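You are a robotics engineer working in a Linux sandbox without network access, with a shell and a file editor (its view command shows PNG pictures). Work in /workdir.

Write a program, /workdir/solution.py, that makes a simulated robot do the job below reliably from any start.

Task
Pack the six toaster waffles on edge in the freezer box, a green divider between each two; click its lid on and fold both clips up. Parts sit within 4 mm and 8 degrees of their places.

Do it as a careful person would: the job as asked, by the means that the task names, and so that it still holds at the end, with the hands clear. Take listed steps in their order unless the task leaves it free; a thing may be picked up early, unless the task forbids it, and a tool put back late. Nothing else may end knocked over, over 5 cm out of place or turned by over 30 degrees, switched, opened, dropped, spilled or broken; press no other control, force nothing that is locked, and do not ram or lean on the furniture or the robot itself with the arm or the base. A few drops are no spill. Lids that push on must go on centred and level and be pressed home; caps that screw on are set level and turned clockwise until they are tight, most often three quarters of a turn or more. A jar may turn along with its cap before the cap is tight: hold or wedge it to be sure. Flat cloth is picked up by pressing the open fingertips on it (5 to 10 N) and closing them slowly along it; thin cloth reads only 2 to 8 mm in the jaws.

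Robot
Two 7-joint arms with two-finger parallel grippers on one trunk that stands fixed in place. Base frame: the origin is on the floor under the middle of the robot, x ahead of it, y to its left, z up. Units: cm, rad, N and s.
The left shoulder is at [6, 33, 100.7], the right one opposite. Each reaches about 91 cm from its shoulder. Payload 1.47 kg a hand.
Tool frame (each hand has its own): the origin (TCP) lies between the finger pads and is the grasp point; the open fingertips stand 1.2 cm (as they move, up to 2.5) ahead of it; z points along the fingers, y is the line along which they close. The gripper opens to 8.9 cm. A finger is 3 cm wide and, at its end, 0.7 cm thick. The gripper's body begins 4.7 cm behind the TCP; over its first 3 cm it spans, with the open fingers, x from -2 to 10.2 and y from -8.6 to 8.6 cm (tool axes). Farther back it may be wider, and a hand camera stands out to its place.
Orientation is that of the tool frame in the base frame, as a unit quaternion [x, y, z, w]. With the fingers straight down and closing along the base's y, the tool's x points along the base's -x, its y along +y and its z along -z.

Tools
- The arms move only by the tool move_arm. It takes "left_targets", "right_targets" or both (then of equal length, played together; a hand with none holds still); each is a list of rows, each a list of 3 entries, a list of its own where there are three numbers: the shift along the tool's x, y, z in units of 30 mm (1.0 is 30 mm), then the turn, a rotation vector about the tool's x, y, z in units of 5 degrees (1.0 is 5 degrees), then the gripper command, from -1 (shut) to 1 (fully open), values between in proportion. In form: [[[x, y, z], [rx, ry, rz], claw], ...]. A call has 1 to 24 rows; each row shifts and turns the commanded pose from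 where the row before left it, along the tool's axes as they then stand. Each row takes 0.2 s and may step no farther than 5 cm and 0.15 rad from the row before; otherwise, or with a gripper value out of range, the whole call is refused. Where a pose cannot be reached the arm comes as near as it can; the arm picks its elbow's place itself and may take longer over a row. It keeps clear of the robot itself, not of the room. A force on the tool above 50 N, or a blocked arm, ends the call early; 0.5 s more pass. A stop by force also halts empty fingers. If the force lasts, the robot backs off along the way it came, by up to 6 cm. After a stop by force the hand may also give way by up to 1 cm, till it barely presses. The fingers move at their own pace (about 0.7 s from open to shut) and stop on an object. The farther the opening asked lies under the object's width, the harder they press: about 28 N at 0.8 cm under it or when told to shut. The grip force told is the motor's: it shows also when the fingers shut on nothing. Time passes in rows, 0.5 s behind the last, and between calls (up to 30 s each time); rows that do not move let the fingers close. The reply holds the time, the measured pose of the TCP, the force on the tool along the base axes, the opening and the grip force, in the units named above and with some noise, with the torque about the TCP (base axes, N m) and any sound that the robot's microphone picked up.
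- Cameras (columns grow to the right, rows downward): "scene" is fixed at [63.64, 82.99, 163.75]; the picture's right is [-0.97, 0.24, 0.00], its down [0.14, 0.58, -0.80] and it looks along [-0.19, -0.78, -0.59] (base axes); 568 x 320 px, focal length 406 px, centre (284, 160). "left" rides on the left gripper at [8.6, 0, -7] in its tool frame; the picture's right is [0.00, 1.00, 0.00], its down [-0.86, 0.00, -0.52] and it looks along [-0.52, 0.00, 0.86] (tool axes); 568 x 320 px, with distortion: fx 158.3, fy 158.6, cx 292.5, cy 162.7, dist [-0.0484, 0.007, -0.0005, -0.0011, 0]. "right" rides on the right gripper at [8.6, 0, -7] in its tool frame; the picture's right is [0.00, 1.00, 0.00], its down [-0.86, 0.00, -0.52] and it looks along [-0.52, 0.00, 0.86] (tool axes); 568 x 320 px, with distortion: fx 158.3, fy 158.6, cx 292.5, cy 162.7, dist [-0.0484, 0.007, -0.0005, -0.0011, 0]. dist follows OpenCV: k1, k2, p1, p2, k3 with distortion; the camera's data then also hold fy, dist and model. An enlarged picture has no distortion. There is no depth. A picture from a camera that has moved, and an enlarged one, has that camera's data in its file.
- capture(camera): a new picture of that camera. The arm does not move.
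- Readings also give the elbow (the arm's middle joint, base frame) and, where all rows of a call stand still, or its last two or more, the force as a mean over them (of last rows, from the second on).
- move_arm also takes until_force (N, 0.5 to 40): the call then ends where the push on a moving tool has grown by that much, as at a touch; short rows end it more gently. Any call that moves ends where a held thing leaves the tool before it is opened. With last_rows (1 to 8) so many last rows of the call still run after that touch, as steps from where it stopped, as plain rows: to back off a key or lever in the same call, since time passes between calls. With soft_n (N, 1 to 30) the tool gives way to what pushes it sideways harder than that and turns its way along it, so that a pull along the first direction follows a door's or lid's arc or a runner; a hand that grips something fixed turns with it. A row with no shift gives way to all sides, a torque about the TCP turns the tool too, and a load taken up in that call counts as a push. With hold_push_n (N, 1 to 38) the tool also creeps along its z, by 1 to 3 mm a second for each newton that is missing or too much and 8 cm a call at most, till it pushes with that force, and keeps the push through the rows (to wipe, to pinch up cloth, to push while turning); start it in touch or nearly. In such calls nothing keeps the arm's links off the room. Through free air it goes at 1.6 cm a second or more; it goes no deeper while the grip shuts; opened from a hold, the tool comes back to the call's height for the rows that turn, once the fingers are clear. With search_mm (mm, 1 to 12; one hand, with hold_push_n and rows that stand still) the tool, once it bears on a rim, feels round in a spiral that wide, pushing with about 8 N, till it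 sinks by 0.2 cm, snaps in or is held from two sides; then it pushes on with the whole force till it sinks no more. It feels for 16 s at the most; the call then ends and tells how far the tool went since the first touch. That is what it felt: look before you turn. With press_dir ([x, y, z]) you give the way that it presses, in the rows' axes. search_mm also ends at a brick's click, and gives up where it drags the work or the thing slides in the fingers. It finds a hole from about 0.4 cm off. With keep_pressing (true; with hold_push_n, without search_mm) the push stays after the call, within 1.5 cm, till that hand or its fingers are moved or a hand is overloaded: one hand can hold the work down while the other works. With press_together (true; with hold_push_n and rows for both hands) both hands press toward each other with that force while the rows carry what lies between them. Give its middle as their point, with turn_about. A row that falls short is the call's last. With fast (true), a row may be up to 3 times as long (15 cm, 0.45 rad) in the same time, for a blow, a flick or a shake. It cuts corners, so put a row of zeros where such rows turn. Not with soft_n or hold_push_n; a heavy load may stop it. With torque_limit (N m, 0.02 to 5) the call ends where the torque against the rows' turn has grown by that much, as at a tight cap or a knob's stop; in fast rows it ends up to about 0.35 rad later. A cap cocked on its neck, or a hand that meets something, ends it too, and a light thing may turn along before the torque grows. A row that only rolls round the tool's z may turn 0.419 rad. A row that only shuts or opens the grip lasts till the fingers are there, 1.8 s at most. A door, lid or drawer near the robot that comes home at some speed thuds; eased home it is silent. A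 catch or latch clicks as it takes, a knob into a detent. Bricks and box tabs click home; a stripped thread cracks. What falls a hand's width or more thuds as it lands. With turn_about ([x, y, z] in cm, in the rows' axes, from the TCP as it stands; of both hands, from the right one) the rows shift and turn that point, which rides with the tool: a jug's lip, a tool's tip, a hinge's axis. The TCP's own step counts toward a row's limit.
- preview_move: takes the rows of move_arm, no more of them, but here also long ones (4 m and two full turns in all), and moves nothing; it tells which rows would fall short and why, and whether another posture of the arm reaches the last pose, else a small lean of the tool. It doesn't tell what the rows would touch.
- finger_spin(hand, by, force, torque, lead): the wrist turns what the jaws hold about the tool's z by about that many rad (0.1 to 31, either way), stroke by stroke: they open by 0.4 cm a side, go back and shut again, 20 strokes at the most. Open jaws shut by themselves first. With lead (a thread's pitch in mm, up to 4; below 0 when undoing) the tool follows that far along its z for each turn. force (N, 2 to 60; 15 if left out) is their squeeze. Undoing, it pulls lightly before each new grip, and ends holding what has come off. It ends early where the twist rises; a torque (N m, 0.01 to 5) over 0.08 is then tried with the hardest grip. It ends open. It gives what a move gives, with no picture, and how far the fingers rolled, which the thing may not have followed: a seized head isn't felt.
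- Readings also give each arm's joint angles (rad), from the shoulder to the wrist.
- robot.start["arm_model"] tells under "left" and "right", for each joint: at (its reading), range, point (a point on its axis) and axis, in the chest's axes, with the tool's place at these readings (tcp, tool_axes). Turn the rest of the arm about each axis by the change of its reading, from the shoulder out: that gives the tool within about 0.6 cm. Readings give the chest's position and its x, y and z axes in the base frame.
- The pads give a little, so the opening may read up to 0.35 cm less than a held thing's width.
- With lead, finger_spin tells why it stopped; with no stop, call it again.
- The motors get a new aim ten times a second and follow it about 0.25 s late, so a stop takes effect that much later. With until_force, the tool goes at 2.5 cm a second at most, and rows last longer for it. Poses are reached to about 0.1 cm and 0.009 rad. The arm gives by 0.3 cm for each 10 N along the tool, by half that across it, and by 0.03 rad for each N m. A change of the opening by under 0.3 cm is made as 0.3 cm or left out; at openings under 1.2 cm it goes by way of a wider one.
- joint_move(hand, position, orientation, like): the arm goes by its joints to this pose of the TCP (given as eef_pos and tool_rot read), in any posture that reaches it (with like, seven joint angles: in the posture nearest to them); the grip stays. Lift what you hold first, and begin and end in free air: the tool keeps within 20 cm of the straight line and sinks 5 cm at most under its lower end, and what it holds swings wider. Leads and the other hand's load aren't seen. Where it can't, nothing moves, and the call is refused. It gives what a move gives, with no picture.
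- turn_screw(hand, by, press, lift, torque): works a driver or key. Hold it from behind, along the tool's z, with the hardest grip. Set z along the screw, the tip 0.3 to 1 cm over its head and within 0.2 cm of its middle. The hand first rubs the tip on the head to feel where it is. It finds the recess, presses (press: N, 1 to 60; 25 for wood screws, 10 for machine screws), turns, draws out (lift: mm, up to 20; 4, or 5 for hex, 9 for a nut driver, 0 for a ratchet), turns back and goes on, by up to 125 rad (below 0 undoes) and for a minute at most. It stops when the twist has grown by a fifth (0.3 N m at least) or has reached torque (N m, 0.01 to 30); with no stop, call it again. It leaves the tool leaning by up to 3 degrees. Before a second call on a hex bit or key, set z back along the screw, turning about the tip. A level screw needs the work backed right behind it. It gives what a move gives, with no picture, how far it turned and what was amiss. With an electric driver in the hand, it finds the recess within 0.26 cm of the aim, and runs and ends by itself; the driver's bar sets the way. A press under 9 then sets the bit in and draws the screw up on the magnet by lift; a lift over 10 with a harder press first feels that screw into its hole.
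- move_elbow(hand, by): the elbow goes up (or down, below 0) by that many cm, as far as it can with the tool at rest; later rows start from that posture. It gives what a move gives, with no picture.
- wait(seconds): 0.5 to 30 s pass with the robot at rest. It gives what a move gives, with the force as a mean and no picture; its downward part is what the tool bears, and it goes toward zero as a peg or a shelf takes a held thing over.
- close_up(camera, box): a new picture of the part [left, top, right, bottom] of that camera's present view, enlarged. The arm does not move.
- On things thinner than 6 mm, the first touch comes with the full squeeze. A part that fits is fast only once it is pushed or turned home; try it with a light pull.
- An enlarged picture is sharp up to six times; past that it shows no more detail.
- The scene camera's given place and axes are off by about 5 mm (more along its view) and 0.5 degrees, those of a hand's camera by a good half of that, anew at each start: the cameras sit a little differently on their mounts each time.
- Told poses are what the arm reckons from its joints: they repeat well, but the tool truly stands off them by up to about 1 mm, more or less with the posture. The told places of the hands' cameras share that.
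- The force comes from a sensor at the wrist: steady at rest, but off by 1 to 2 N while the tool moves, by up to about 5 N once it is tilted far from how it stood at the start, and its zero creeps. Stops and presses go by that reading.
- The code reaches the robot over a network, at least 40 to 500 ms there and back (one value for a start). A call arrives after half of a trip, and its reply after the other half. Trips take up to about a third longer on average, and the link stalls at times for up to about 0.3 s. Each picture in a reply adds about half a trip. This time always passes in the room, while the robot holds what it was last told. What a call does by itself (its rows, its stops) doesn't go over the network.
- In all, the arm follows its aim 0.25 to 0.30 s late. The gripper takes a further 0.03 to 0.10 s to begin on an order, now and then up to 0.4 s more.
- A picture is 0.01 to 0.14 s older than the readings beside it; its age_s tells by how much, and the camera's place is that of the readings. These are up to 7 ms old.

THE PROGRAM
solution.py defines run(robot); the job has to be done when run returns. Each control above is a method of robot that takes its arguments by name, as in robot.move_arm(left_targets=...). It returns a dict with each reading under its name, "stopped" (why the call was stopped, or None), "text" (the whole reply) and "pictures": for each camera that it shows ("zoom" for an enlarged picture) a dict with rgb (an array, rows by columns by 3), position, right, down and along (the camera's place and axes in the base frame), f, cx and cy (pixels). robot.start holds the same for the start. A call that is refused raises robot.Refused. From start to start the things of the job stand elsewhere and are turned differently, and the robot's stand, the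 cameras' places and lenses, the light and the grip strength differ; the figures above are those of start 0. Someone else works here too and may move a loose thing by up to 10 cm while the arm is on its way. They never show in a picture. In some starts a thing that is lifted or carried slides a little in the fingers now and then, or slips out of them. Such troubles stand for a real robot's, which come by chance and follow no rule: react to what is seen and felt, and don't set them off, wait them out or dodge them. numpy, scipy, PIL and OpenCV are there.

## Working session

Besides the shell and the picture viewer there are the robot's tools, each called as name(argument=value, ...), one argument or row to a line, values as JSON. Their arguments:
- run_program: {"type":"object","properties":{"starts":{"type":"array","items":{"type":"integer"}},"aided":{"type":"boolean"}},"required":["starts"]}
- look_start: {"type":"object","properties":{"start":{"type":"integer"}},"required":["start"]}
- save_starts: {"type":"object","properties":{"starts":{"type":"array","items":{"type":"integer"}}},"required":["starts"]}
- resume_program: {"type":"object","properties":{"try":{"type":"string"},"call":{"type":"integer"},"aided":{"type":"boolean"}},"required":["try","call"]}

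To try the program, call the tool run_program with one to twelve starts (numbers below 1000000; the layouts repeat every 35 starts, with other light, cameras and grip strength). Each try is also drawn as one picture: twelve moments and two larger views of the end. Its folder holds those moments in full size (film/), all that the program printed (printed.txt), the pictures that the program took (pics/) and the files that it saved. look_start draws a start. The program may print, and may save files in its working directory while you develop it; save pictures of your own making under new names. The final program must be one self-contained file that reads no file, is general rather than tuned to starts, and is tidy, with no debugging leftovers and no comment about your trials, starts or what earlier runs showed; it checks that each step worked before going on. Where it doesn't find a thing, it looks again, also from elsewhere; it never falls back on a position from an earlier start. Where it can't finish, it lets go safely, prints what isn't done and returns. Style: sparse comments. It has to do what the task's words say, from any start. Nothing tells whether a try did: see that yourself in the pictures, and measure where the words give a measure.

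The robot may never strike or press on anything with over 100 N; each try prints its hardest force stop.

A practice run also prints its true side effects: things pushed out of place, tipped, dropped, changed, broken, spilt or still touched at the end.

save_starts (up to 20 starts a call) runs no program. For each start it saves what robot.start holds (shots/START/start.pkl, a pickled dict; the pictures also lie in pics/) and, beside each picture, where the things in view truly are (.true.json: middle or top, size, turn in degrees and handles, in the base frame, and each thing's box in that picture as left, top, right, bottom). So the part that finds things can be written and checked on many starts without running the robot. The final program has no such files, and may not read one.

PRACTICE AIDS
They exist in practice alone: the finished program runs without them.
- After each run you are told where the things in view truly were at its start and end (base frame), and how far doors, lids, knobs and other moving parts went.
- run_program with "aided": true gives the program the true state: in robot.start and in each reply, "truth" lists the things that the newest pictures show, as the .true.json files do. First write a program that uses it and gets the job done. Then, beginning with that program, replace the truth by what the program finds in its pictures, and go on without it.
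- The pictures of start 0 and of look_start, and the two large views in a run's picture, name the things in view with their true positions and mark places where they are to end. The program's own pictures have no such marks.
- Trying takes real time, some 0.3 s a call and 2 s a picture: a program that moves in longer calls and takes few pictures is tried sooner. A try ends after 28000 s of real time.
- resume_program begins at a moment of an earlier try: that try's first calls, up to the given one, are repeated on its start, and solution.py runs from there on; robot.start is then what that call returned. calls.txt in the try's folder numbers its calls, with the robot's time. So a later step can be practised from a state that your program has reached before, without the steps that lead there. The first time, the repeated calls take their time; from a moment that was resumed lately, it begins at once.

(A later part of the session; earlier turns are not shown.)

run_program(
  starts=[3034,3035,3036,3037,3038,3039,3040,3041,3042,3043,3044,3045],
)

```text
start 3034: the program ran to its end; ended at 380 s after 238 calls; force stops 0; side effects: none; picture: runs/030_start3034/film.png
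truly, at the start (base frame, cm): freezer box middle [66.0, -17.1, 94.3], turned -51.0 degrees; divider middle [49.4, -10.9, 95.3], turned -55.0 degrees; divider middle [52.3, -8.8, 95.3], turned -55.0 degrees; divider middle [55.3, -6.7, 95.3], turned -55.0 degrees; divider middle [58.2, -4.7, 95.3], turned -55.0 degrees; divider middle [61.1, -2.6, 95.3], turned -55.0 degrees; toaster waffle middle [36.4, -0.4, 96.7], turned -53.0 degrees; toaster waffle middle [39.4, 1.9, 96.7], turned -53.0 degrees; toaster waffle middle [42.3, 4.1, 96.7], turned -53.0 degrees; toaster waffle middle [45.3, 6.3, 96.7], turned -53.0 degrees; toaster waffle middle [48.3, 8.5, 96.7], turned -53.0 degrees; toaster waffle middle [51.2, 10.7, 96.7], turned -53.0 degrees; freezer box lid middle [85.0, -38.6, 94.5], turned 153.0 degrees; toast rack middle [43.8, 5.2, 93.2], turned -53.0 degrees; left box clip middle [61.1, -11.0, 95.9], turned to 90.0 degrees (shut 0.0, open 90.0); divider holder middle [55.3, -6.7, 92.4], turned -55.0 degrees
truly, at the end (base frame, cm): freezer box middle [65.7, -17.2, 94.3], turned -52.0 degrees; divider middle [70.6, -13.4, 95.1], turned -52.0 degrees; divider middle [68.2, -15.3, 95.1], turned -52.0 degrees; divider middle [65.7, -17.2, 95.1], turned -52.0 degrees; divider middle [63.2, -19.1, 95.1], turned -52.0 degrees; divider middle [60.8, -21.0, 95.1], turned -52.0 degrees; toaster waffle middle [71.9, -12.6, 96.4], turned -52.0 degrees; toaster waffle middle [69.4, -14.4, 96.4], turned -52.0 degrees; toaster waffle middle [67.0, -16.5, 96.4], turned -52.0 degrees; toaster waffle middle [64.5, -18.1, 96.4], turned -52.0 degrees; toaster waffle middle [62.0, -20.1, 96.4], turned -52.0 degrees; toaster waffle middle [59.6, -22.1, 96.4], turned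 128.0 degrees; freezer box lid middle [65.7, -17.2, 100.7], turned 128.0 degrees; batter bowl middle [59.9, 20.0, 95.5], turned -135.0 degrees
truly, parts that move: left box clip turns from 0 (shut) to 90 (open) degrees: 90 at the start, -0 to 90 on the way, -0 at the end; right box clip turns from 0 (shut) to 90 (open) degrees: 90 at the start, -0 to 90 on the way, -0 at the end
Done: the box is packed, its lid is on and both clips are up.

start 3035: the program ran to its end; ended at 484 s after 299 calls; force stops 0; side effects: none; picture: runs/030_start3035/film.png
truly, at the start (base frame, cm): freezer box middle [59.3, -23.0, 94.3], turned -42.0 degrees; divider middle [43.9, -20.4, 95.3], turned -33.0 degrees; divider middle [45.8, -17.4, 95.3], turned -33.0 degrees; divider middle [47.7, -14.3, 95.3], turned -33.0 degrees; divider middle [49.7, -11.3, 95.3], turned -33.0 degrees; divider middle [51.6, -8.3, 95.3], turned -33.0 degrees; toaster waffle middle [27.6, -6.8, 96.7], turned -60.0 degrees; toaster waffle middle [30.9, -4.9, 96.7], turned -60.0 degrees; toaster waffle middle [34.1, -3.1, 96.7], turned -60.0 degrees; toaster waffle middle [37.3, -1.3, 96.7], turned -60.0 degrees; toaster waffle middle [40.5, 0.5, 96.7], turned -60.0 degrees; toaster waffle middle [43.7, 2.4, 96.7], turned -60.0 degrees; freezer box lid middle [74.3, -40.0, 94.5], turned 141.0 degrees; toast rack middle [35.7, -2.2, 93.2], turned -60.0 degrees; batter bowl middle [52.8, 13.0, 95.5], turned -135.0 degrees; divider holder middle [47.7, -14.3, 92.4], turned -33.0 degrees
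truly, at the end (base frame, cm): freezer box middle [59.2, -23.0, 94.3], turned -41.0 degrees; divider middle [63.3, -18.3, 95.1], turned -41.0 degrees; divider middle [61.3, -20.6, 95.1], turned -41.0 degrees; divider middle [59.2, -23.0, 95.1], turned -41.0 degrees; divider middle [57.2, -25.4, 95.1], turned -41.0 degrees; divider middle [55.2, -27.7, 95.1], turned -41.0 degrees; toaster waffle middle [64.3, -17.1, 96.3], turned 139.0 degrees; toaster waffle middle [62.3, -19.6, 96.3], turned 139.0 degrees; toaster waffle middle [60.2, -21.7, 96.3], turned -41.0 degrees; toaster waffle middle [58.3, -24.4, 96.3], turned -41.0 degrees; toaster waffle middle [56.2, -26.6, 96.3], turned -41.0 degrees; toaster waffle middle [54.2, -28.9, 96.3], turned -41.0 degrees; freezer box lid middle [59.2, -23.0, 100.7], turned 139.0 degrees; left box clip middle [54.6, -18.9, 97.4], turned to -0.0 degrees (shut 0.0, open 90.0); right box clip middle [63.9, -27.0, 97.4], turned to -0.0 degrees (shut 0.0, open 90.0); divider holder middle [48.0, -15.0, 92.4], turned -35.0 degrees
truly, parts that move: left box clip turns from 0 (shut) to 90 (open) degrees: 90 at the start, -0 to 90 on the way, -0 at the end; right box clip turns from 0 (shut) to 90 (open) degrees: 90 at the start, -0 to 90 on the way, -0 at the end
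Trying again: stopped in row 4 (right hand): the held thing left the tool; the commanded pose is now the measured one
Trying again: the lid is not where it was
Done: the box is packed, its lid is on and both clips are up.

start 3036: the program ran to its end; ended at 406 s after 244 calls; force stops 0; side effects: none; picture: runs/030_start3036/film.png
truly, at the start (base frame, cm): freezer box middle [62.8, -29.7, 94.3], turned -52.0 degrees; divider middle [46.1, -20.8, 95.3], turned -55.0 degrees; divider middle [49.0, -18.7, 95.3], turned -55.0 degrees; divider middle [52.0, -16.6, 95.3], turned -55.0 degrees; divider middle [54.9, -14.6, 95.3], turned -55.0 degrees; divider middle [57.9, -12.5, 95.3], turned -55.0 degrees; toaster waffle middle [34.1, -13.3, 96.7], turned -49.0 degrees; toaster waffle middle [36.9, -10.9, 96.7], turned -49.0 degrees; toaster waffle middle [39.7, -8.4, 96.7], turned -49.0 degrees; toaster waffle middle [42.5, -6.0, 96.7], turned -49.0 degrees; toaster waffle middle [45.3, -3.5, 96.7], turned -49.0 degrees; toaster waffle middle [48.0, -1.1, 96.7], turned -49.0 degrees; freezer box lid middle [77.5, -49.1, 94.5], turned 24.0 degrees; toast rack middle [41.1, -7.2, 93.2], turned -49.0 degrees; left box clip middle [58.0, -23.5, 95.9], turned to 90.0 degrees (shut 0.0, open 90.0); batter bowl middle [56.4, 9.4, 95.5], turned -135.0 degrees
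truly, at the end (base frame, cm): freezer box middle [62.5, -29.5, 94.3], turned -54.0 degrees; divider middle [67.6, -25.9, 95.1], turned -54.0 degrees; divider middle [65.0, -27.7, 95.1], turned -54.0 degrees; divider middle [62.5, -29.6, 95.1], turned -54.0 degrees; divider middle [60.0, -31.4, 95.1], turned -53.0 degrees; divider middle [57.6, -33.2, 95.1], turned -53.0 degrees; toaster waffle middle [68.8, -24.8, 96.3], turned -54.0 degrees; toaster waffle middle [66.2, -26.7, 96.3], turned -54.0 degrees; toaster waffle middle [63.7, -28.6, 96.3], turned -54.0 degrees; toaster waffle middle [61.3, -30.4, 96.3], turned -54.0 degrees; toaster waffle middle [58.7, -32.3, 96.3], turned -54.0 degrees; toaster waffle middle [56.3, -34.1, 96.3], turned -54.0 degrees; freezer box lid middle [62.5, -29.5, 100.7], turned 126.0 degrees; left box clip middle [58.8, -24.5, 97.4], turned to -0.0 degrees (shut 0.0, open 90.0); right box clip middle [66.2, -34.5, 97.4], turned to -0.0 degrees (shut 0.0, open 90.0); divider holder middle [52.1, -16.6, 92.4], turned -55.0 degrees
truly, parts that move: left box clip turns from 0 (shut) to 90 (open) degrees: 90 at the start, -0 to 90 on the way, -0 at the end; right box clip turns from 0 (shut) to 90 (open) degrees: 90 at the start, -0 to 90 on the way, -0 at the end
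Done: the box is packed, its lid is on and both clips are up.

start 3037: the program ran to its end; ended at 399 s after 265 calls; force stops 0; side effects: none; picture: runs/030_start3037/film.png
truly, at the start (base frame, cm): freezer box middle [63.0, -29.5, 94.3], turned -66.0 degrees; divider middle [42.9, -23.7, 95.3], turned -47.0 degrees; divider middle [45.5, -21.2, 95.3], turned -47.0 degrees; divider middle [48.2, -18.8, 95.3], turned -47.0 degrees; divider middle [50.8, -16.3, 95.3], turned -47.0 degrees; divider middle [53.4, -13.9, 95.3], turned -47.0 degrees; toaster waffle middle [31.0, -11.6, 96.7], turned -51.0 degrees; toaster waffle middle [33.9, -9.3, 96.7], turned -51.0 degrees; toaster waffle middle [36.8, -7.0, 96.7], turned -51.0 degrees; toaster waffle middle [39.6, -4.7, 96.7], turned -51.0 degrees; toaster waffle middle [42.5, -2.4, 96.7], turned -51.0 degrees; toaster waffle middle [45.4, 0.0, 96.7], turned -51.0 degrees; freezer box lid middle [77.9, -49.3, 94.5], turned 139.0 degrees; toast rack middle [38.2, -5.8, 93.2], turned -51.0 degrees; divider holder middle [48.2, -18.8, 92.4], turned -47.0 degrees; batter bowl middle [56.4, 9.4, 95.5], turned -135.0 degrees
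truly, at the end (base frame, cm): freezer box middle [62.9, -29.6, 94.3], turned -67.0 degrees; divider middle [68.6, -27.2, 95.1], turned -67.0 degrees; divider middle [65.7, -28.5, 95.1], turned -67.0 degrees; divider middle [62.9, -29.7, 95.1], turned -67.0 degrees; divider middle [60.0, -30.9, 95.1], turned -67.0 degrees; divider middle [57.2, -32.2, 95.1], turned -67.0 degrees; toaster waffle middle [70.1, -26.7, 96.3], turned -67.0 degrees; toaster waffle middle [67.1, -28.0, 96.3], turned -67.0 degrees; toaster waffle middle [64.3, -29.1, 96.4], turned -67.0 degrees; toaster waffle middle [61.5, -30.3, 96.4], turned -67.0 degrees; toaster waffle middle [58.6, -31.6, 96.4], turned -67.0 degrees; toaster waffle middle [55.8, -32.8, 96.4], turned -67.0 degrees; freezer box lid middle [62.9, -29.6, 100.7], turned 113.0 degrees; right box clip middle [65.3, -35.3, 97.4], turned to -0.0 degrees (shut 0.0, open 90.0); divider holder middle [48.1, -18.8, 92.4], turned -47.0 degrees; left box clip middle [60.5, -23.9, 97.4], turned to -0.0 degrees (shut 0.0, open 90.0)
truly, parts that move: right box clip turns from 0 (shut) to 90 (open) degrees: 90 at the start, -0 to 90 on the way, -0 at the end; left box clip turns from 0 (shut) to 90 (open) degrees: 90 at the start, -0 to 90 on the way, -0 at the end
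Trying again: stopped in row 5 (right hand): the held thing left the tool; the commanded pose is now the measured one
Done: the box is packed, its lid is on and both clips are up.

start 3038: the program ran to its end; ended at 402 s after 243 calls; force stops 0; side effects: none; picture: runs/030_start3038/film.png
truly, at the start (base frame, cm): freezer box middle [55.3, -25.5, 94.3], turned -43.0 degrees; divider middle [38.0, -21.3, 95.3], turned -44.0 degrees; divider middle [40.5, -18.7, 95.3], turned -44.0 degrees; divider middle [43.0, -16.1, 95.3], turned -44.0 degrees; divider middle [45.5, -13.5, 95.3], turned -44.0 degrees; divider middle [48.0, -10.9, 95.3], turned -44.0 degrees; toaster waffle middle [30.7, -8.6, 96.7], turned -39.0 degrees; toaster waffle middle [33.1, -5.8, 96.7], turned -39.0 degrees; toaster waffle middle [35.4, -2.9, 96.7], turned -39.0 degrees; toaster waffle middle [37.8, -0.1, 96.7], turned -39.0 degrees; toaster waffle middle [40.1, 2.8, 96.7], turned -39.0 degrees; toaster waffle middle [42.5, 5.7, 96.7], turned -39.0 degrees; freezer box lid middle [72.6, -40.3, 94.5], turned 163.0 degrees; toast rack middle [36.6, -1.5, 93.2], turned -39.0 degrees; left box clip middle [49.6, -20.1, 95.9], turned to 90.0 degrees (shut 0.0, open 90.0); divider holder middle [43.0, -16.1, 92.4], turned -44.0 degrees
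truly, at the end (base frame, cm): freezer box middle [55.3, -25.5, 94.3], turned -43.0 degrees; divider middle [59.5, -21.0, 95.1], turned -43.0 degrees; divider middle [57.4, -23.3, 95.1], turned -43.0 degrees; divider middle [55.3, -25.6, 95.1], turned -42.0 degrees; divider middle [53.2, -27.9, 95.1], turned -42.0 degrees; divider middle [51.1, -30.2, 95.1], turned -43.0 degrees; toaster waffle middle [60.5, -19.9, 96.3], turned -43.0 degrees; toaster waffle middle [58.4, -22.2, 96.3], turned -43.0 degrees; toaster waffle middle [56.4, -24.6, 96.3], turned -43.0 degrees; toaster waffle middle [54.2, -26.8, 96.4], turned -43.0 degrees; toaster waffle middle [52.2, -29.1, 96.3], turned -43.0 degrees; toaster waffle middle [50.1, -31.4, 96.3], turned -42.0 degrees; freezer box lid middle [55.3, -25.5, 100.7], turned 137.0 degrees; left box clip middle [50.7, -21.4, 97.4], turned to 0.0 degrees (shut 0.0, open 90.0); right box clip middle [59.8, -29.7, 97.4], turned to -0.0 degrees (shut 0.0, open 90.0); divider holder middle [43.2, -15.8, 92.4], turned -45.0 degrees
truly, parts that move: left box clip turns from 0 (shut) to 90 (open) degrees: 90 at the start, 0 to 90 on the way, 0 at the end; right box clip turns from 0 (shut) to 90 (open) degrees: 90 at the start, -0 to 90 on the way, -0 at the end
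Done: the box is packed, its lid is on and both clips are up.

start 3039: the program ran to its end; ended at 358 s after 240 calls; force stops 0; side effects: none; picture: runs/030_start3039/film.png
truly, at the start (base frame, cm): freezer box middle [59.6, -18.6, 94.3], turned 140.0 degrees; divider middle [46.2, -10.9, 95.3], turned -39.0 degrees; divider middle [48.4, -8.1, 95.3], turned -39.0 degrees; divider middle [50.7, -5.3, 95.3], turned -39.0 degrees; divider middle [53.0, -2.5, 95.3], turned -39.0 degrees; divider middle [55.2, 0.3, 95.3], turned -39.0 degrees; toaster waffle middle [30.6, -5.8, 96.7], turned -45.0 degrees; toaster waffle middle [33.3, -3.1, 96.7], turned -45.0 degrees; toaster waffle middle [35.9, -0.5, 96.7], turned -45.0 degrees; toaster waffle middle [38.5, 2.1, 96.7], turned -45.0 degrees; toaster waffle middle [41.1, 4.7, 96.7], turned -45.0 degrees; toaster waffle middle [43.7, 7.3, 96.7], turned -45.0 degrees; freezer box lid middle [73.9, -35.7, 94.5], turned -156.0 degrees; toast rack middle [37.2, 0.8, 93.2], turned -45.0 degrees; right box clip middle [53.6, -13.5, 95.9], turned to 90.0 degrees (shut 0.0, open 90.0); left box clip middle [65.6, -23.7, 95.9], turned to 90.0 degrees (shut 0.0, open 90.0)
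truly, at the end (base frame, cm): freezer box middle [59.5, -18.5, 94.3], turned 140.0 degrees; divider middle [63.5, -13.8, 95.1], turned -40.0 degrees; divider middle [61.5, -16.2, 95.1], turned -40.0 degrees; divider middle [59.5, -18.6, 95.1], turned -40.0 degrees; divider middle [57.6, -20.9, 95.1], turned -40.0 degrees; divider middle [55.6, -23.3, 95.1], turned -40.0 degrees; toaster waffle middle [64.5, -12.6, 96.4], turned -40.0 degrees; toaster waffle middle [62.5, -15.1, 96.3], turned -40.0 degrees; toaster waffle middle [60.5, -17.4, 96.4], turned -40.0 degrees; toaster waffle middle [58.6, -19.7, 96.4], turned -40.0 degrees; toaster waffle middle [56.5, -22.2, 96.4], turned -40.0 degrees; toaster waffle middle [54.6, -24.5, 96.4], turned -40.0 degrees; freezer box lid middle [59.5, -18.5, 100.7], turned -40.0 degrees; right box clip middle [54.8, -14.5, 97.4], turned to -0.0 degrees (shut 0.0, open 90.0); batter bowl middle [56.4, 16.5, 95.5], turned -135.0 degrees
truly, parts that move: right box clip turns from 0 (shut) to 90 (open) degrees: 90 at the start, -0 to 90 on the way, -0 at the end; left box clip turns from 0 (shut) to 90 (open) degrees: 90 at the start, -0 to 90 on the way, -0 at the end
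Done: the box is packed, its lid is on and both clips are up.

start 3040: the program ran to its end; ended at 364 s after 243 calls; force stops 0; side effects: none; picture: runs/030_start3040/film.png
truly, at the start (base frame, cm): freezer box middle [63.6, -20.2, 94.3], turned -49.0 degrees; divider middle [43.6, -17.9, 95.3], turned -41.0 degrees; divider middle [46.0, -15.2, 95.3], turned -41.0 degrees; divider middle [48.3, -12.5, 95.3], turned -41.0 degrees; divider middle [50.7, -9.8, 95.3], turned -41.0 degrees; divider middle [53.0, -7.0, 95.3], turned -41.0 degrees; toaster waffle middle [31.4, -6.3, 96.7], turned -40.0 degrees; toaster waffle middle [33.7, -3.4, 96.7], turned -40.0 degrees; toaster waffle middle [36.1, -0.6, 96.7], turned -40.0 degrees; toaster waffle middle [38.5, 2.2, 96.7], turned -40.0 degrees; toaster waffle middle [40.8, 5.1, 96.7], turned -40.0 degrees; toaster waffle middle [43.2, 7.9, 96.7], turned -40.0 degrees; freezer box lid middle [78.8, -42.5, 94.5], turned -144.0 degrees; toast rack middle [37.3, 0.8, 93.2], turned -40.0 degrees; divider holder middle [48.3, -12.5, 92.4], turned -41.0 degrees; batter bowl middle [56.4, 16.5, 95.5], turned -135.0 degrees
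truly, at the end (base frame, cm): freezer box middle [63.7, -20.0, 94.3], turned -51.0 degrees; divider middle [68.5, -16.2, 95.1], turned -51.0 degrees; divider middle [66.1, -18.1, 95.1], turned -51.0 degrees; divider middle [63.7, -20.0, 95.1], turned -51.0 degrees; divider middle [61.3, -22.0, 95.1], turned -51.0 degrees; divider middle [58.8, -23.9, 95.1], turned -51.0 degrees; toaster waffle middle [69.7, -15.1, 96.3], turned -51.0 degrees; toaster waffle middle [67.3, -17.1, 96.3], turned -51.0 degrees; toaster waffle middle [64.8, -19.1, 96.3], turned -51.0 degrees; toaster waffle middle [62.5, -21.2, 96.3], turned -51.0 degrees; toaster waffle middle [60.3, -23.0, 96.3], turned -51.0 degrees; toaster waffle middle [57.7, -25.1, 96.3], turned -51.0 degrees; freezer box lid middle [63.7, -20.0, 100.7], turned -51.0 degrees; batter bowl middle [56.4, 16.5, 95.5], turned -135.0 degrees
truly, parts that move: left box clip turns from 0 (shut) to 90 (open) degrees: 90 at the start, -0 to 90 on the way, -0 at the end; right box clip turns from 0 (shut) to 90 (open) degrees: 90 at the start, -0 to 90 on the way, -0 at the end
Done: the box is packed, its lid is on and both clips are up.

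start 3041: the program ran to its end; ended at 441 s after 241 calls; force stops 0; side effects: none; picture: runs/030_start3041/film.png
truly, at the start (base frame, cm): freezer box middle [64.5, -19.7, 94.3], turned -49.0 degrees; divider middle [44.9, -12.4, 95.3], turned -60.0 degrees; divider middle [48.0, -10.6, 95.3], turned -60.0 degrees; divider middle [51.1, -8.8, 95.3], turned -60.0 degrees; divider middle [54.2, -7.0, 95.3], turned -60.0 degrees; divider middle [57.3, -5.2, 95.3], turned -60.0 degrees; toaster waffle middle [37.6, -2.9, 96.7], turned -47.0 degrees; toaster waffle middle [40.3, -0.4, 96.7], turned -47.0 degrees; toaster waffle middle [43.0, 2.1, 96.7], turned -47.0 degrees; toaster waffle middle [45.7, 4.6, 96.7], turned -47.0 degrees; toaster waffle middle [48.5, 7.1, 96.7], turned -47.0 degrees; toaster waffle middle [51.2, 9.6, 96.7], turned -47.0 degrees; freezer box lid middle [83.2, -37.1, 94.5], turned -145.0 degrees; toast rack middle [44.4, 3.4, 93.2], turned -47.0 degrees; divider holder middle [51.1, -8.8, 92.4], turned -60.0 degrees; left box clip middle [59.3, -13.8, 95.9], turned to 90.0 degrees (shut 0.0, open 90.0)
truly, at the end (base frame, cm): freezer box middle [64.5, -19.6, 94.3], turned -49.0 degrees; divider middle [69.1, -15.5, 95.1], turned -48.0 degrees; divider middle [66.8, -17.6, 95.1], turned -49.0 degrees; divider middle [64.5, -19.7, 95.1], turned -48.0 degrees; divider middle [62.1, -21.7, 95.1], turned -48.0 degrees; divider middle [59.8, -23.8, 95.1], turned -48.0 degrees; toaster waffle middle [70.3, -14.5, 96.4], turned -49.0 degrees; toaster waffle middle [67.9, -16.6, 96.4], turned -49.0 degrees; toaster waffle middle [65.7, -18.6, 96.4], turned -48.0 degrees; toaster waffle middle [63.3, -20.7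, 96.4], turned -49.0 degrees; toaster waffle middle [60.9, -22.8, 96.3], turned -49.0 degrees; toaster waffle middle [58.8, -24.8, 96.4], turned -48.0 degrees; freezer box lid middle [64.5, -19.6, 100.7], turned -48.0 degrees; batter bowl middle [59.9, 20.0, 95.5], turned -135.0 degrees
truly, parts that move: left box clip turns from 0 (shut) to 90 (open) degrees: 90 at the start, -0 to 90 on the way, -0 at the end; right box clip turns from 0 (shut) to 90 (open) degrees: 90 at the start, -0 to 90 on the way, -0 at the end
Done: the box is packed, its lid is on and both clips are up.

start 3042: the program ran to its end; ended at 523 s after 270 calls; force stops 0; side effects: none; picture: runs/030_start3042/film.png
truly, at the start (base frame, cm): freezer box middle [65.0, 25.7, 94.3], turned -3.0 degrees; divider middle [52.3, 18.1, 95.3], turned 15.0 degrees; divider middle [51.3, 21.6, 95.3], turned 15.0 degrees; divider middle [50.4, 25.1, 95.3], turned 15.0 degrees; divider middle [49.4, 28.5, 95.3], turned 15.0 degrees; divider middle [48.5, 32.0, 95.3], turned 15.0 degrees; toaster waffle middle [37.2, 17.9, 96.8], turned 2.0 degrees; toaster waffle middle [37.0, 21.6, 96.8], turned 3.0 degrees; toaster waffle middle [36.9, 25.3, 96.7], turned 3.0 degrees; toaster waffle middle [36.8, 29.0, 96.8], turned 1.0 degrees; toaster waffle middle [36.7, 32.6, 96.8], turned 2.0 degrees; toaster waffle middle [36.4, 36.4, 96.7], turned 3.0 degrees; freezer box lid middle [85.5, 28.9, 94.5], turned -179.0 degrees; batter bowl middle [38.2, 51.5, 95.5], turned -90.0 degrees; toast rack middle [36.8, 27.2, 93.2], turned 2.0 degrees; divider holder middle [50.4, 25.1, 92.4], turned 15.0 degrees
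truly, at the end (base frame, cm): freezer box middle [63.0, 25.3, 94.3], turned 1.0 degrees; freezer box lid middle [63.0, 25.3, 100.7], turned -179.0 degrees; batter bowl middle [38.2, 51.5, 95.5], turned -90.0 degrees; toast rack middle [36.8, 27.2, 93.2], turned 2.0 degrees; left box clip middle [56.9, 25.2, 97.4], turned to -0.0 degrees (shut 0.0, open 90.0); divider holder middle [50.4, 25.1, 92.4], turned 15.0 degrees; batter ladle middle [61.5, 45.3, 94.0], turned 0.0 degrees; paper towel middle [61.7, 57.9, 91.0], its own corners [[46.8, 63.5, 91.0], [48.8, 48.6, 91.0], [76.5, 52.3, 91.0], [74.5, 67.2, 91.0]], 100% lying open; waffle iron middle [40.5, 80.0, 95.7], turned -90.0 degrees
truly, parts that move: left box clip turns from 0 (shut) to 90 (open) degrees: 90 at the start, -0 to 90 on the way, -0 at the end; right box clip turns from 0 (shut) to 90 (open) degrees: 90 at the start, -0 to 90 on the way, -0 at the end
Trying again: the left arm fell short
Done: the box is packed, its lid is on and both clips are up.

start 3043: the program ran to its end; ended at 387 s after 249 calls; force stops 0; side effects: none; picture: runs/030_start3043/film.png
truly, at the start (base frame, cm): freezer box middle [62.7, -23.0, 94.3], turned -58.0 degrees; divider middle [46.5, -16.4, 95.3], turned -30.0 degrees; divider middle [48.3, -13.3, 95.3], turned -30.0 degrees; divider middle [50.1, -10.1, 95.3], turned -30.0 degrees; divider middle [51.9, -7.0, 95.3], turned -30.0 degrees; divider middle [53.6, -3.9, 95.3], turned -30.0 degrees; toaster waffle middle [32.9, -6.7, 96.7], turned -46.0 degrees; toaster waffle middle [35.6, -4.1, 96.7], turned -46.0 degrees; toaster waffle middle [38.2, -1.5, 96.7], turned -46.0 degrees; toaster waffle middle [40.9,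 1.1, 96.7], turned -46.0 degrees; toaster waffle middle [43.5, 3.6, 96.7], turned -46.0 degrees; toaster waffle middle [46.2, 6.2, 96.7], turned -46.0 degrees; freezer box lid middle [74.9, -38.8, 94.5], turned -45.0 degrees; toast rack middle [39.5, -0.2, 93.2], turned -46.0 degrees; divider holder middle [50.1, -10.1, 92.4], turned -30.0 degrees; batter bowl middle [56.4, 16.5, 95.5], turned -135.0 degrees
truly, at the end (base frame, cm): freezer box middle [62.7, -22.9, 94.3], turned -58.0 degrees; divider middle [68.0, -19.6, 95.1], turned -58.0 degrees; divider middle [65.4, -21.3, 95.1], turned -58.0 degrees; divider middle [62.8, -22.9, 95.1], turned -58.0 degrees; divider middle [60.2, -24.5, 95.1], turned -58.0 degrees; divider middle [57.5, -26.2, 95.1], turned -58.0 degrees; toaster waffle middle [69.3, -18.7, 96.3], turned -58.0 degrees; toaster waffle middle [66.6, -20.1, 96.3], turned -58.0 degrees; toaster waffle middle [64.1, -22.1, 96.4], turned -58.0 degrees; toaster waffle middle [61.4, -23.6, 96.4], turned -58.0 degrees; toaster waffle middle [58.9, -25.4, 96.4], turned -58.0 degrees; toaster waffle middle [56.2, -27.0, 96.4], turned -58.0 degrees; freezer box lid middle [62.7, -22.9, 100.7], turned -58.0 degrees; right box clip middle [66.0, -28.1, 97.4], turned to -0.0 degrees (shut 0.0, open 90.0); left box clip middle [59.5, -17.6, 97.4], turned to -0.0 degrees (shut 0.0, open 90.0); batter bowl middle [56.4, 16.5, 95.5], turned -135.0 degrees
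truly, parts that move: left box clip turns from 0 (shut) to 90 (open) degrees: 90 at the start, -0 to 90 on the way, -0 at the end; right box clip turns from 0 (shut) to 90 (open) degrees: 90 at the start, -0 to 90 on the way, -0 at the end
Done: the box is packed, its lid is on and both clips are up.

start 3044: the program ran to its end; ended at 103 s after 79 calls; force stops 0; side effects: none; picture: runs/030_start3044/film.png
truly, at the start (base frame, cm): freezer box middle [62.2, -34.4, 94.3], turned -27.0 degrees; divider middle [43.3, -31.9, 95.3], turned -36.0 degrees; divider middle [45.4, -29.0, 95.3], turned -36.0 degrees; divider middle [47.5, -26.0, 95.3], turned -36.0 degrees; divider middle [49.6, -23.1, 95.3], turned -36.0 degrees; divider middle [51.7, -20.2, 95.3], turned -36.0 degrees; toaster waffle middle [30.4, -19.7, 96.7], turned -46.0 degrees; toaster waffle middle [33.0, -17.1, 96.7], turned -46.0 degrees; toaster waffle middle [35.7, -14.5, 96.7], turned -46.0 degrees; toaster waffle middle [38.3, -12.0, 96.7], turned -46.0 degrees; toaster waffle middle [41.0, -9.4, 96.7], turned -46.0 degrees; toaster waffle middle [43.6, -6.8, 96.7], turned -46.0 degrees; freezer box lid middle [76.7, -53.2, 94.5], turned 22.0 degrees; toast rack middle [37.0, -13.3, 93.2], turned -46.0 degrees; batter bowl middle [56.4, 2.3, 95.5], turned -135.0 degrees; left box clip middle [55.2, -30.8, 95.9], turned to 90.0 degrees (shut 0.0, open 90.0)
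truly, at the end (base frame, cm): freezer box middle [62.2, -34.4, 94.3], turned -27.0 degrees; divider middle [64.3, -29.4, 98.6], turned -27.0 degrees; divider middle [45.4, -29.0, 95.3], turned -36.0 degrees; divider middle [47.5, -26.1, 95.3], turned -36.0 degrees; divider middle [49.6, -23.1, 95.3], turned -36.0 degrees; divider middle [51.7, -20.2, 95.3], turned -36.0 degrees; toaster waffle middle [30.4, -19.7, 96.7], turned -46.0 degrees; toaster waffle middle [33.0, -17.1, 96.7], turned -46.0 degrees; toaster waffle middle [35.7, -14.5, 96.7], turned -46.0 degrees; toaster waffle middle [38.3, -12.0, 96.7], turned -46.0 degrees; toaster waffle middle [41.0, -9.4, 96.7], turned -46.0 degrees; toaster waffle middle [43.6, -6.8, 96.7], turned -46.0 degrees; freezer box lid middle [76.7, -53.2, 94.5], turned 22.0 degrees; left box clip middle [55.2, -30.8, 95.9], turned to 90.0 degrees (shut 0.0, open 90.0); divider holder middle [47.5, -26.1, 92.4], turned -36.0 degrees; toast rack middle [37.0, -13.3, 93.2], turned -46.0 degrees
truly, parts that move: left box clip turns from 0 (shut) to 90 (open) degrees: 90 at the start, 90 to 90 on the way, 90 at the end; right box clip turns from 0 (shut) to 90 (open) degrees: 90 at the start, 90 to 90 on the way, 90 at the end
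Trying again: stopped in row 8 (right hand): the held thing left the tool; the commanded pose is now the measured one
Stopped: only 4 of the 5 dividers still to be packed stand ready. Not done: packing the dividers, packing the waffles, clicking the lid on, folding the clips up.

start 3045: the program ran to its end; ended at 380 s after 249 calls; force stops 0; side effects: none; picture: runs/030_start3045/film.png
truly, at the start (base frame, cm): freezer box middle [60.1, -22.3, 94.3], turned -38.0 degrees; divider middle [46.8, -12.5, 95.3], turned -39.0 degrees; divider middle [49.0, -9.7, 95.3], turned -39.0 degrees; divider middle [51.3, -6.8, 95.3], turned -39.0 degrees; divider middle [53.5, -4.0, 95.3], turned -39.0 degrees; divider middle [55.7, -1.2, 95.3], turned -39.0 degrees; toaster waffle middle [32.7, -5.3, 96.7], turned -49.0 degrees; toaster waffle middle [35.5, -2.9, 96.7], turned -49.0 degrees; toaster waffle middle [38.3, -0.4, 96.7], turned -49.0 degrees; toaster waffle middle [41.1, 2.0, 96.7], turned -49.0 degrees; toaster waffle middle [43.9, 4.4, 96.7], turned -49.0 degrees; toaster waffle middle [46.7, 6.8, 96.7], turned -49.0 degrees; freezer box lid middle [78.6, -36.2, 94.5], turned -116.0 degrees; toast rack middle [39.7, 0.8, 93.2], turned -49.0 degrees; batter bowl middle [56.4, 16.5, 95.5], turned -135.0 degrees; divider holder middle [51.3, -6.8, 92.4], turned -39.0 degrees
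truly, at the end (base frame, cm): freezer box middle [60.1, -21.7, 94.3], turned -38.0 degrees; divider middle [64.0, -16.9, 95.1], turned -38.0 degrees; divider middle [62.1, -19.3, 95.1], turned -38.0 degrees; divider middle [60.2, -21.7, 95.1], turned -38.0 degrees; divider middle [58.3, -24.2, 95.1], turned -38.0 degrees; divider middle [56.3, -26.6, 95.1], turned -38.0 degrees; toaster waffle middle [65.0, -15.7, 96.3], turned -38.0 degrees; toaster waffle middle [62.9, -18.2, 96.3], turned -38.0 degrees; toaster waffle middle [61.1, -20.6, 96.3], turned -38.0 degrees; toaster waffle middle [59.1, -23.0, 96.4], turned -38.0 degrees; toaster waffle middle [57.2, -25.5, 96.4], turned -38.0 degrees; toaster waffle middle [55.3, -27.7, 96.4], turned -38.0 degrees; freezer box lid middle [60.1, -21.7, 100.7], turned -38.0 degrees; left box clip middle [55.2, -17.9, 97.4], turned to -0.0 degrees (shut 0.0, open 90.0); right box clip middle [65.0, -25.5, 97.4], turned to -0.0 degrees (shut 0.0, open 90.0); batter bowl middle [56.4, 16.5, 95.5], turned -135.0 degrees
truly, parts that move: left box clip turns from 0 (shut) to 90 (open) degrees: 90 at the start, -0 to 90 on the way, -0 at the end; right box clip turns from 0 (shut) to 90 (open) degrees: 90 at the start, -0 to 90 on the way, -0 at the end
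Done: the box is packed, its lid is on and both clips are up.
```

```bash
cd /workdir && cat runs/030_start3044/calls.txt | cut -c1-170 | sed -n 20,80p; ls runs/030_start3044/pics | grep png | tail -40 | tr '\n' ' '
```

```text
20 36.8 s move_arm
21 37.0 s capture
22 39.0 s move_arm
23 39.2 s capture
24 40.5 s move_arm
25 40.7 s capture
26 43.8 s move_arm
27 44.1 s capture
28 46.1 s move_arm
29 46.3 s capture
30 47.6 s move_arm
31 47.8 s capture
32 50.9 s move_arm
33 51.1 s close_up
34 53.8 s move_arm
35 55.8 s move_arm
36 57.4 s move_arm
37 60.1 s move_arm
38 61.2 s move_arm
39 62.6 s move_arm
40 64.1 s move_arm
41 64.4 s capture
42 65.6 s move_arm
43 65.8 s capture
44 67.2 s move_arm
45 67.3 s capture
46 69.8 s move_arm
47 70.0 s close_up
48 72.8 s move_arm
49 73.0 s capture
50 74.4 s move_arm
51 74.6 s capture
52 75.9 s move_arm
53 76.2 s capture
54 77.8 s move_arm
55 78.0 s capture
56 79.4 s move_arm
57 79.6 s capture
58 80.9 s move_arm
59 81.1 s capture
60 83.7 s move_arm
61 83.9 s capture
62 85.2 s move_arm
63 85.4 s capture
64 86.6 s move_arm
65 86.8 s capture
66 88.5 s move_arm
67 88.7 s capture
68 89.9 s move_arm
69 90.2 s capture
70 91.5 s move_arm
71 91.7 s capture
72 94.5 s move_arm
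73 94.8 s capture
74 96.8 s move_arm
75 97.0 s capture
76 98.5 s move_arm
77 98.7 s capture
78 99.8 s move_arm
79 103.0 s move_arm
000_left.png 000_right.png 000_scene.png 006_right.png 010_right.png 012_right.png 015_right.png 017_right.png 020_right.png 022_right.png 024_right.png 027_right.png 029_right.png 031_right.png 034_right.png 036_right.png 038_right.png 041_zoom.png 051_right.png 053_right.png 055_right.png 058_zoom.png 060_right.png 062_right.png 065_right.png 067_right.png 069_right.png 071_right.png 074_right.png 076_right.png 079_right.png 081_right.png 083_right.png 085_right.png 088_right.png 091_right.png 093_right.png 
```

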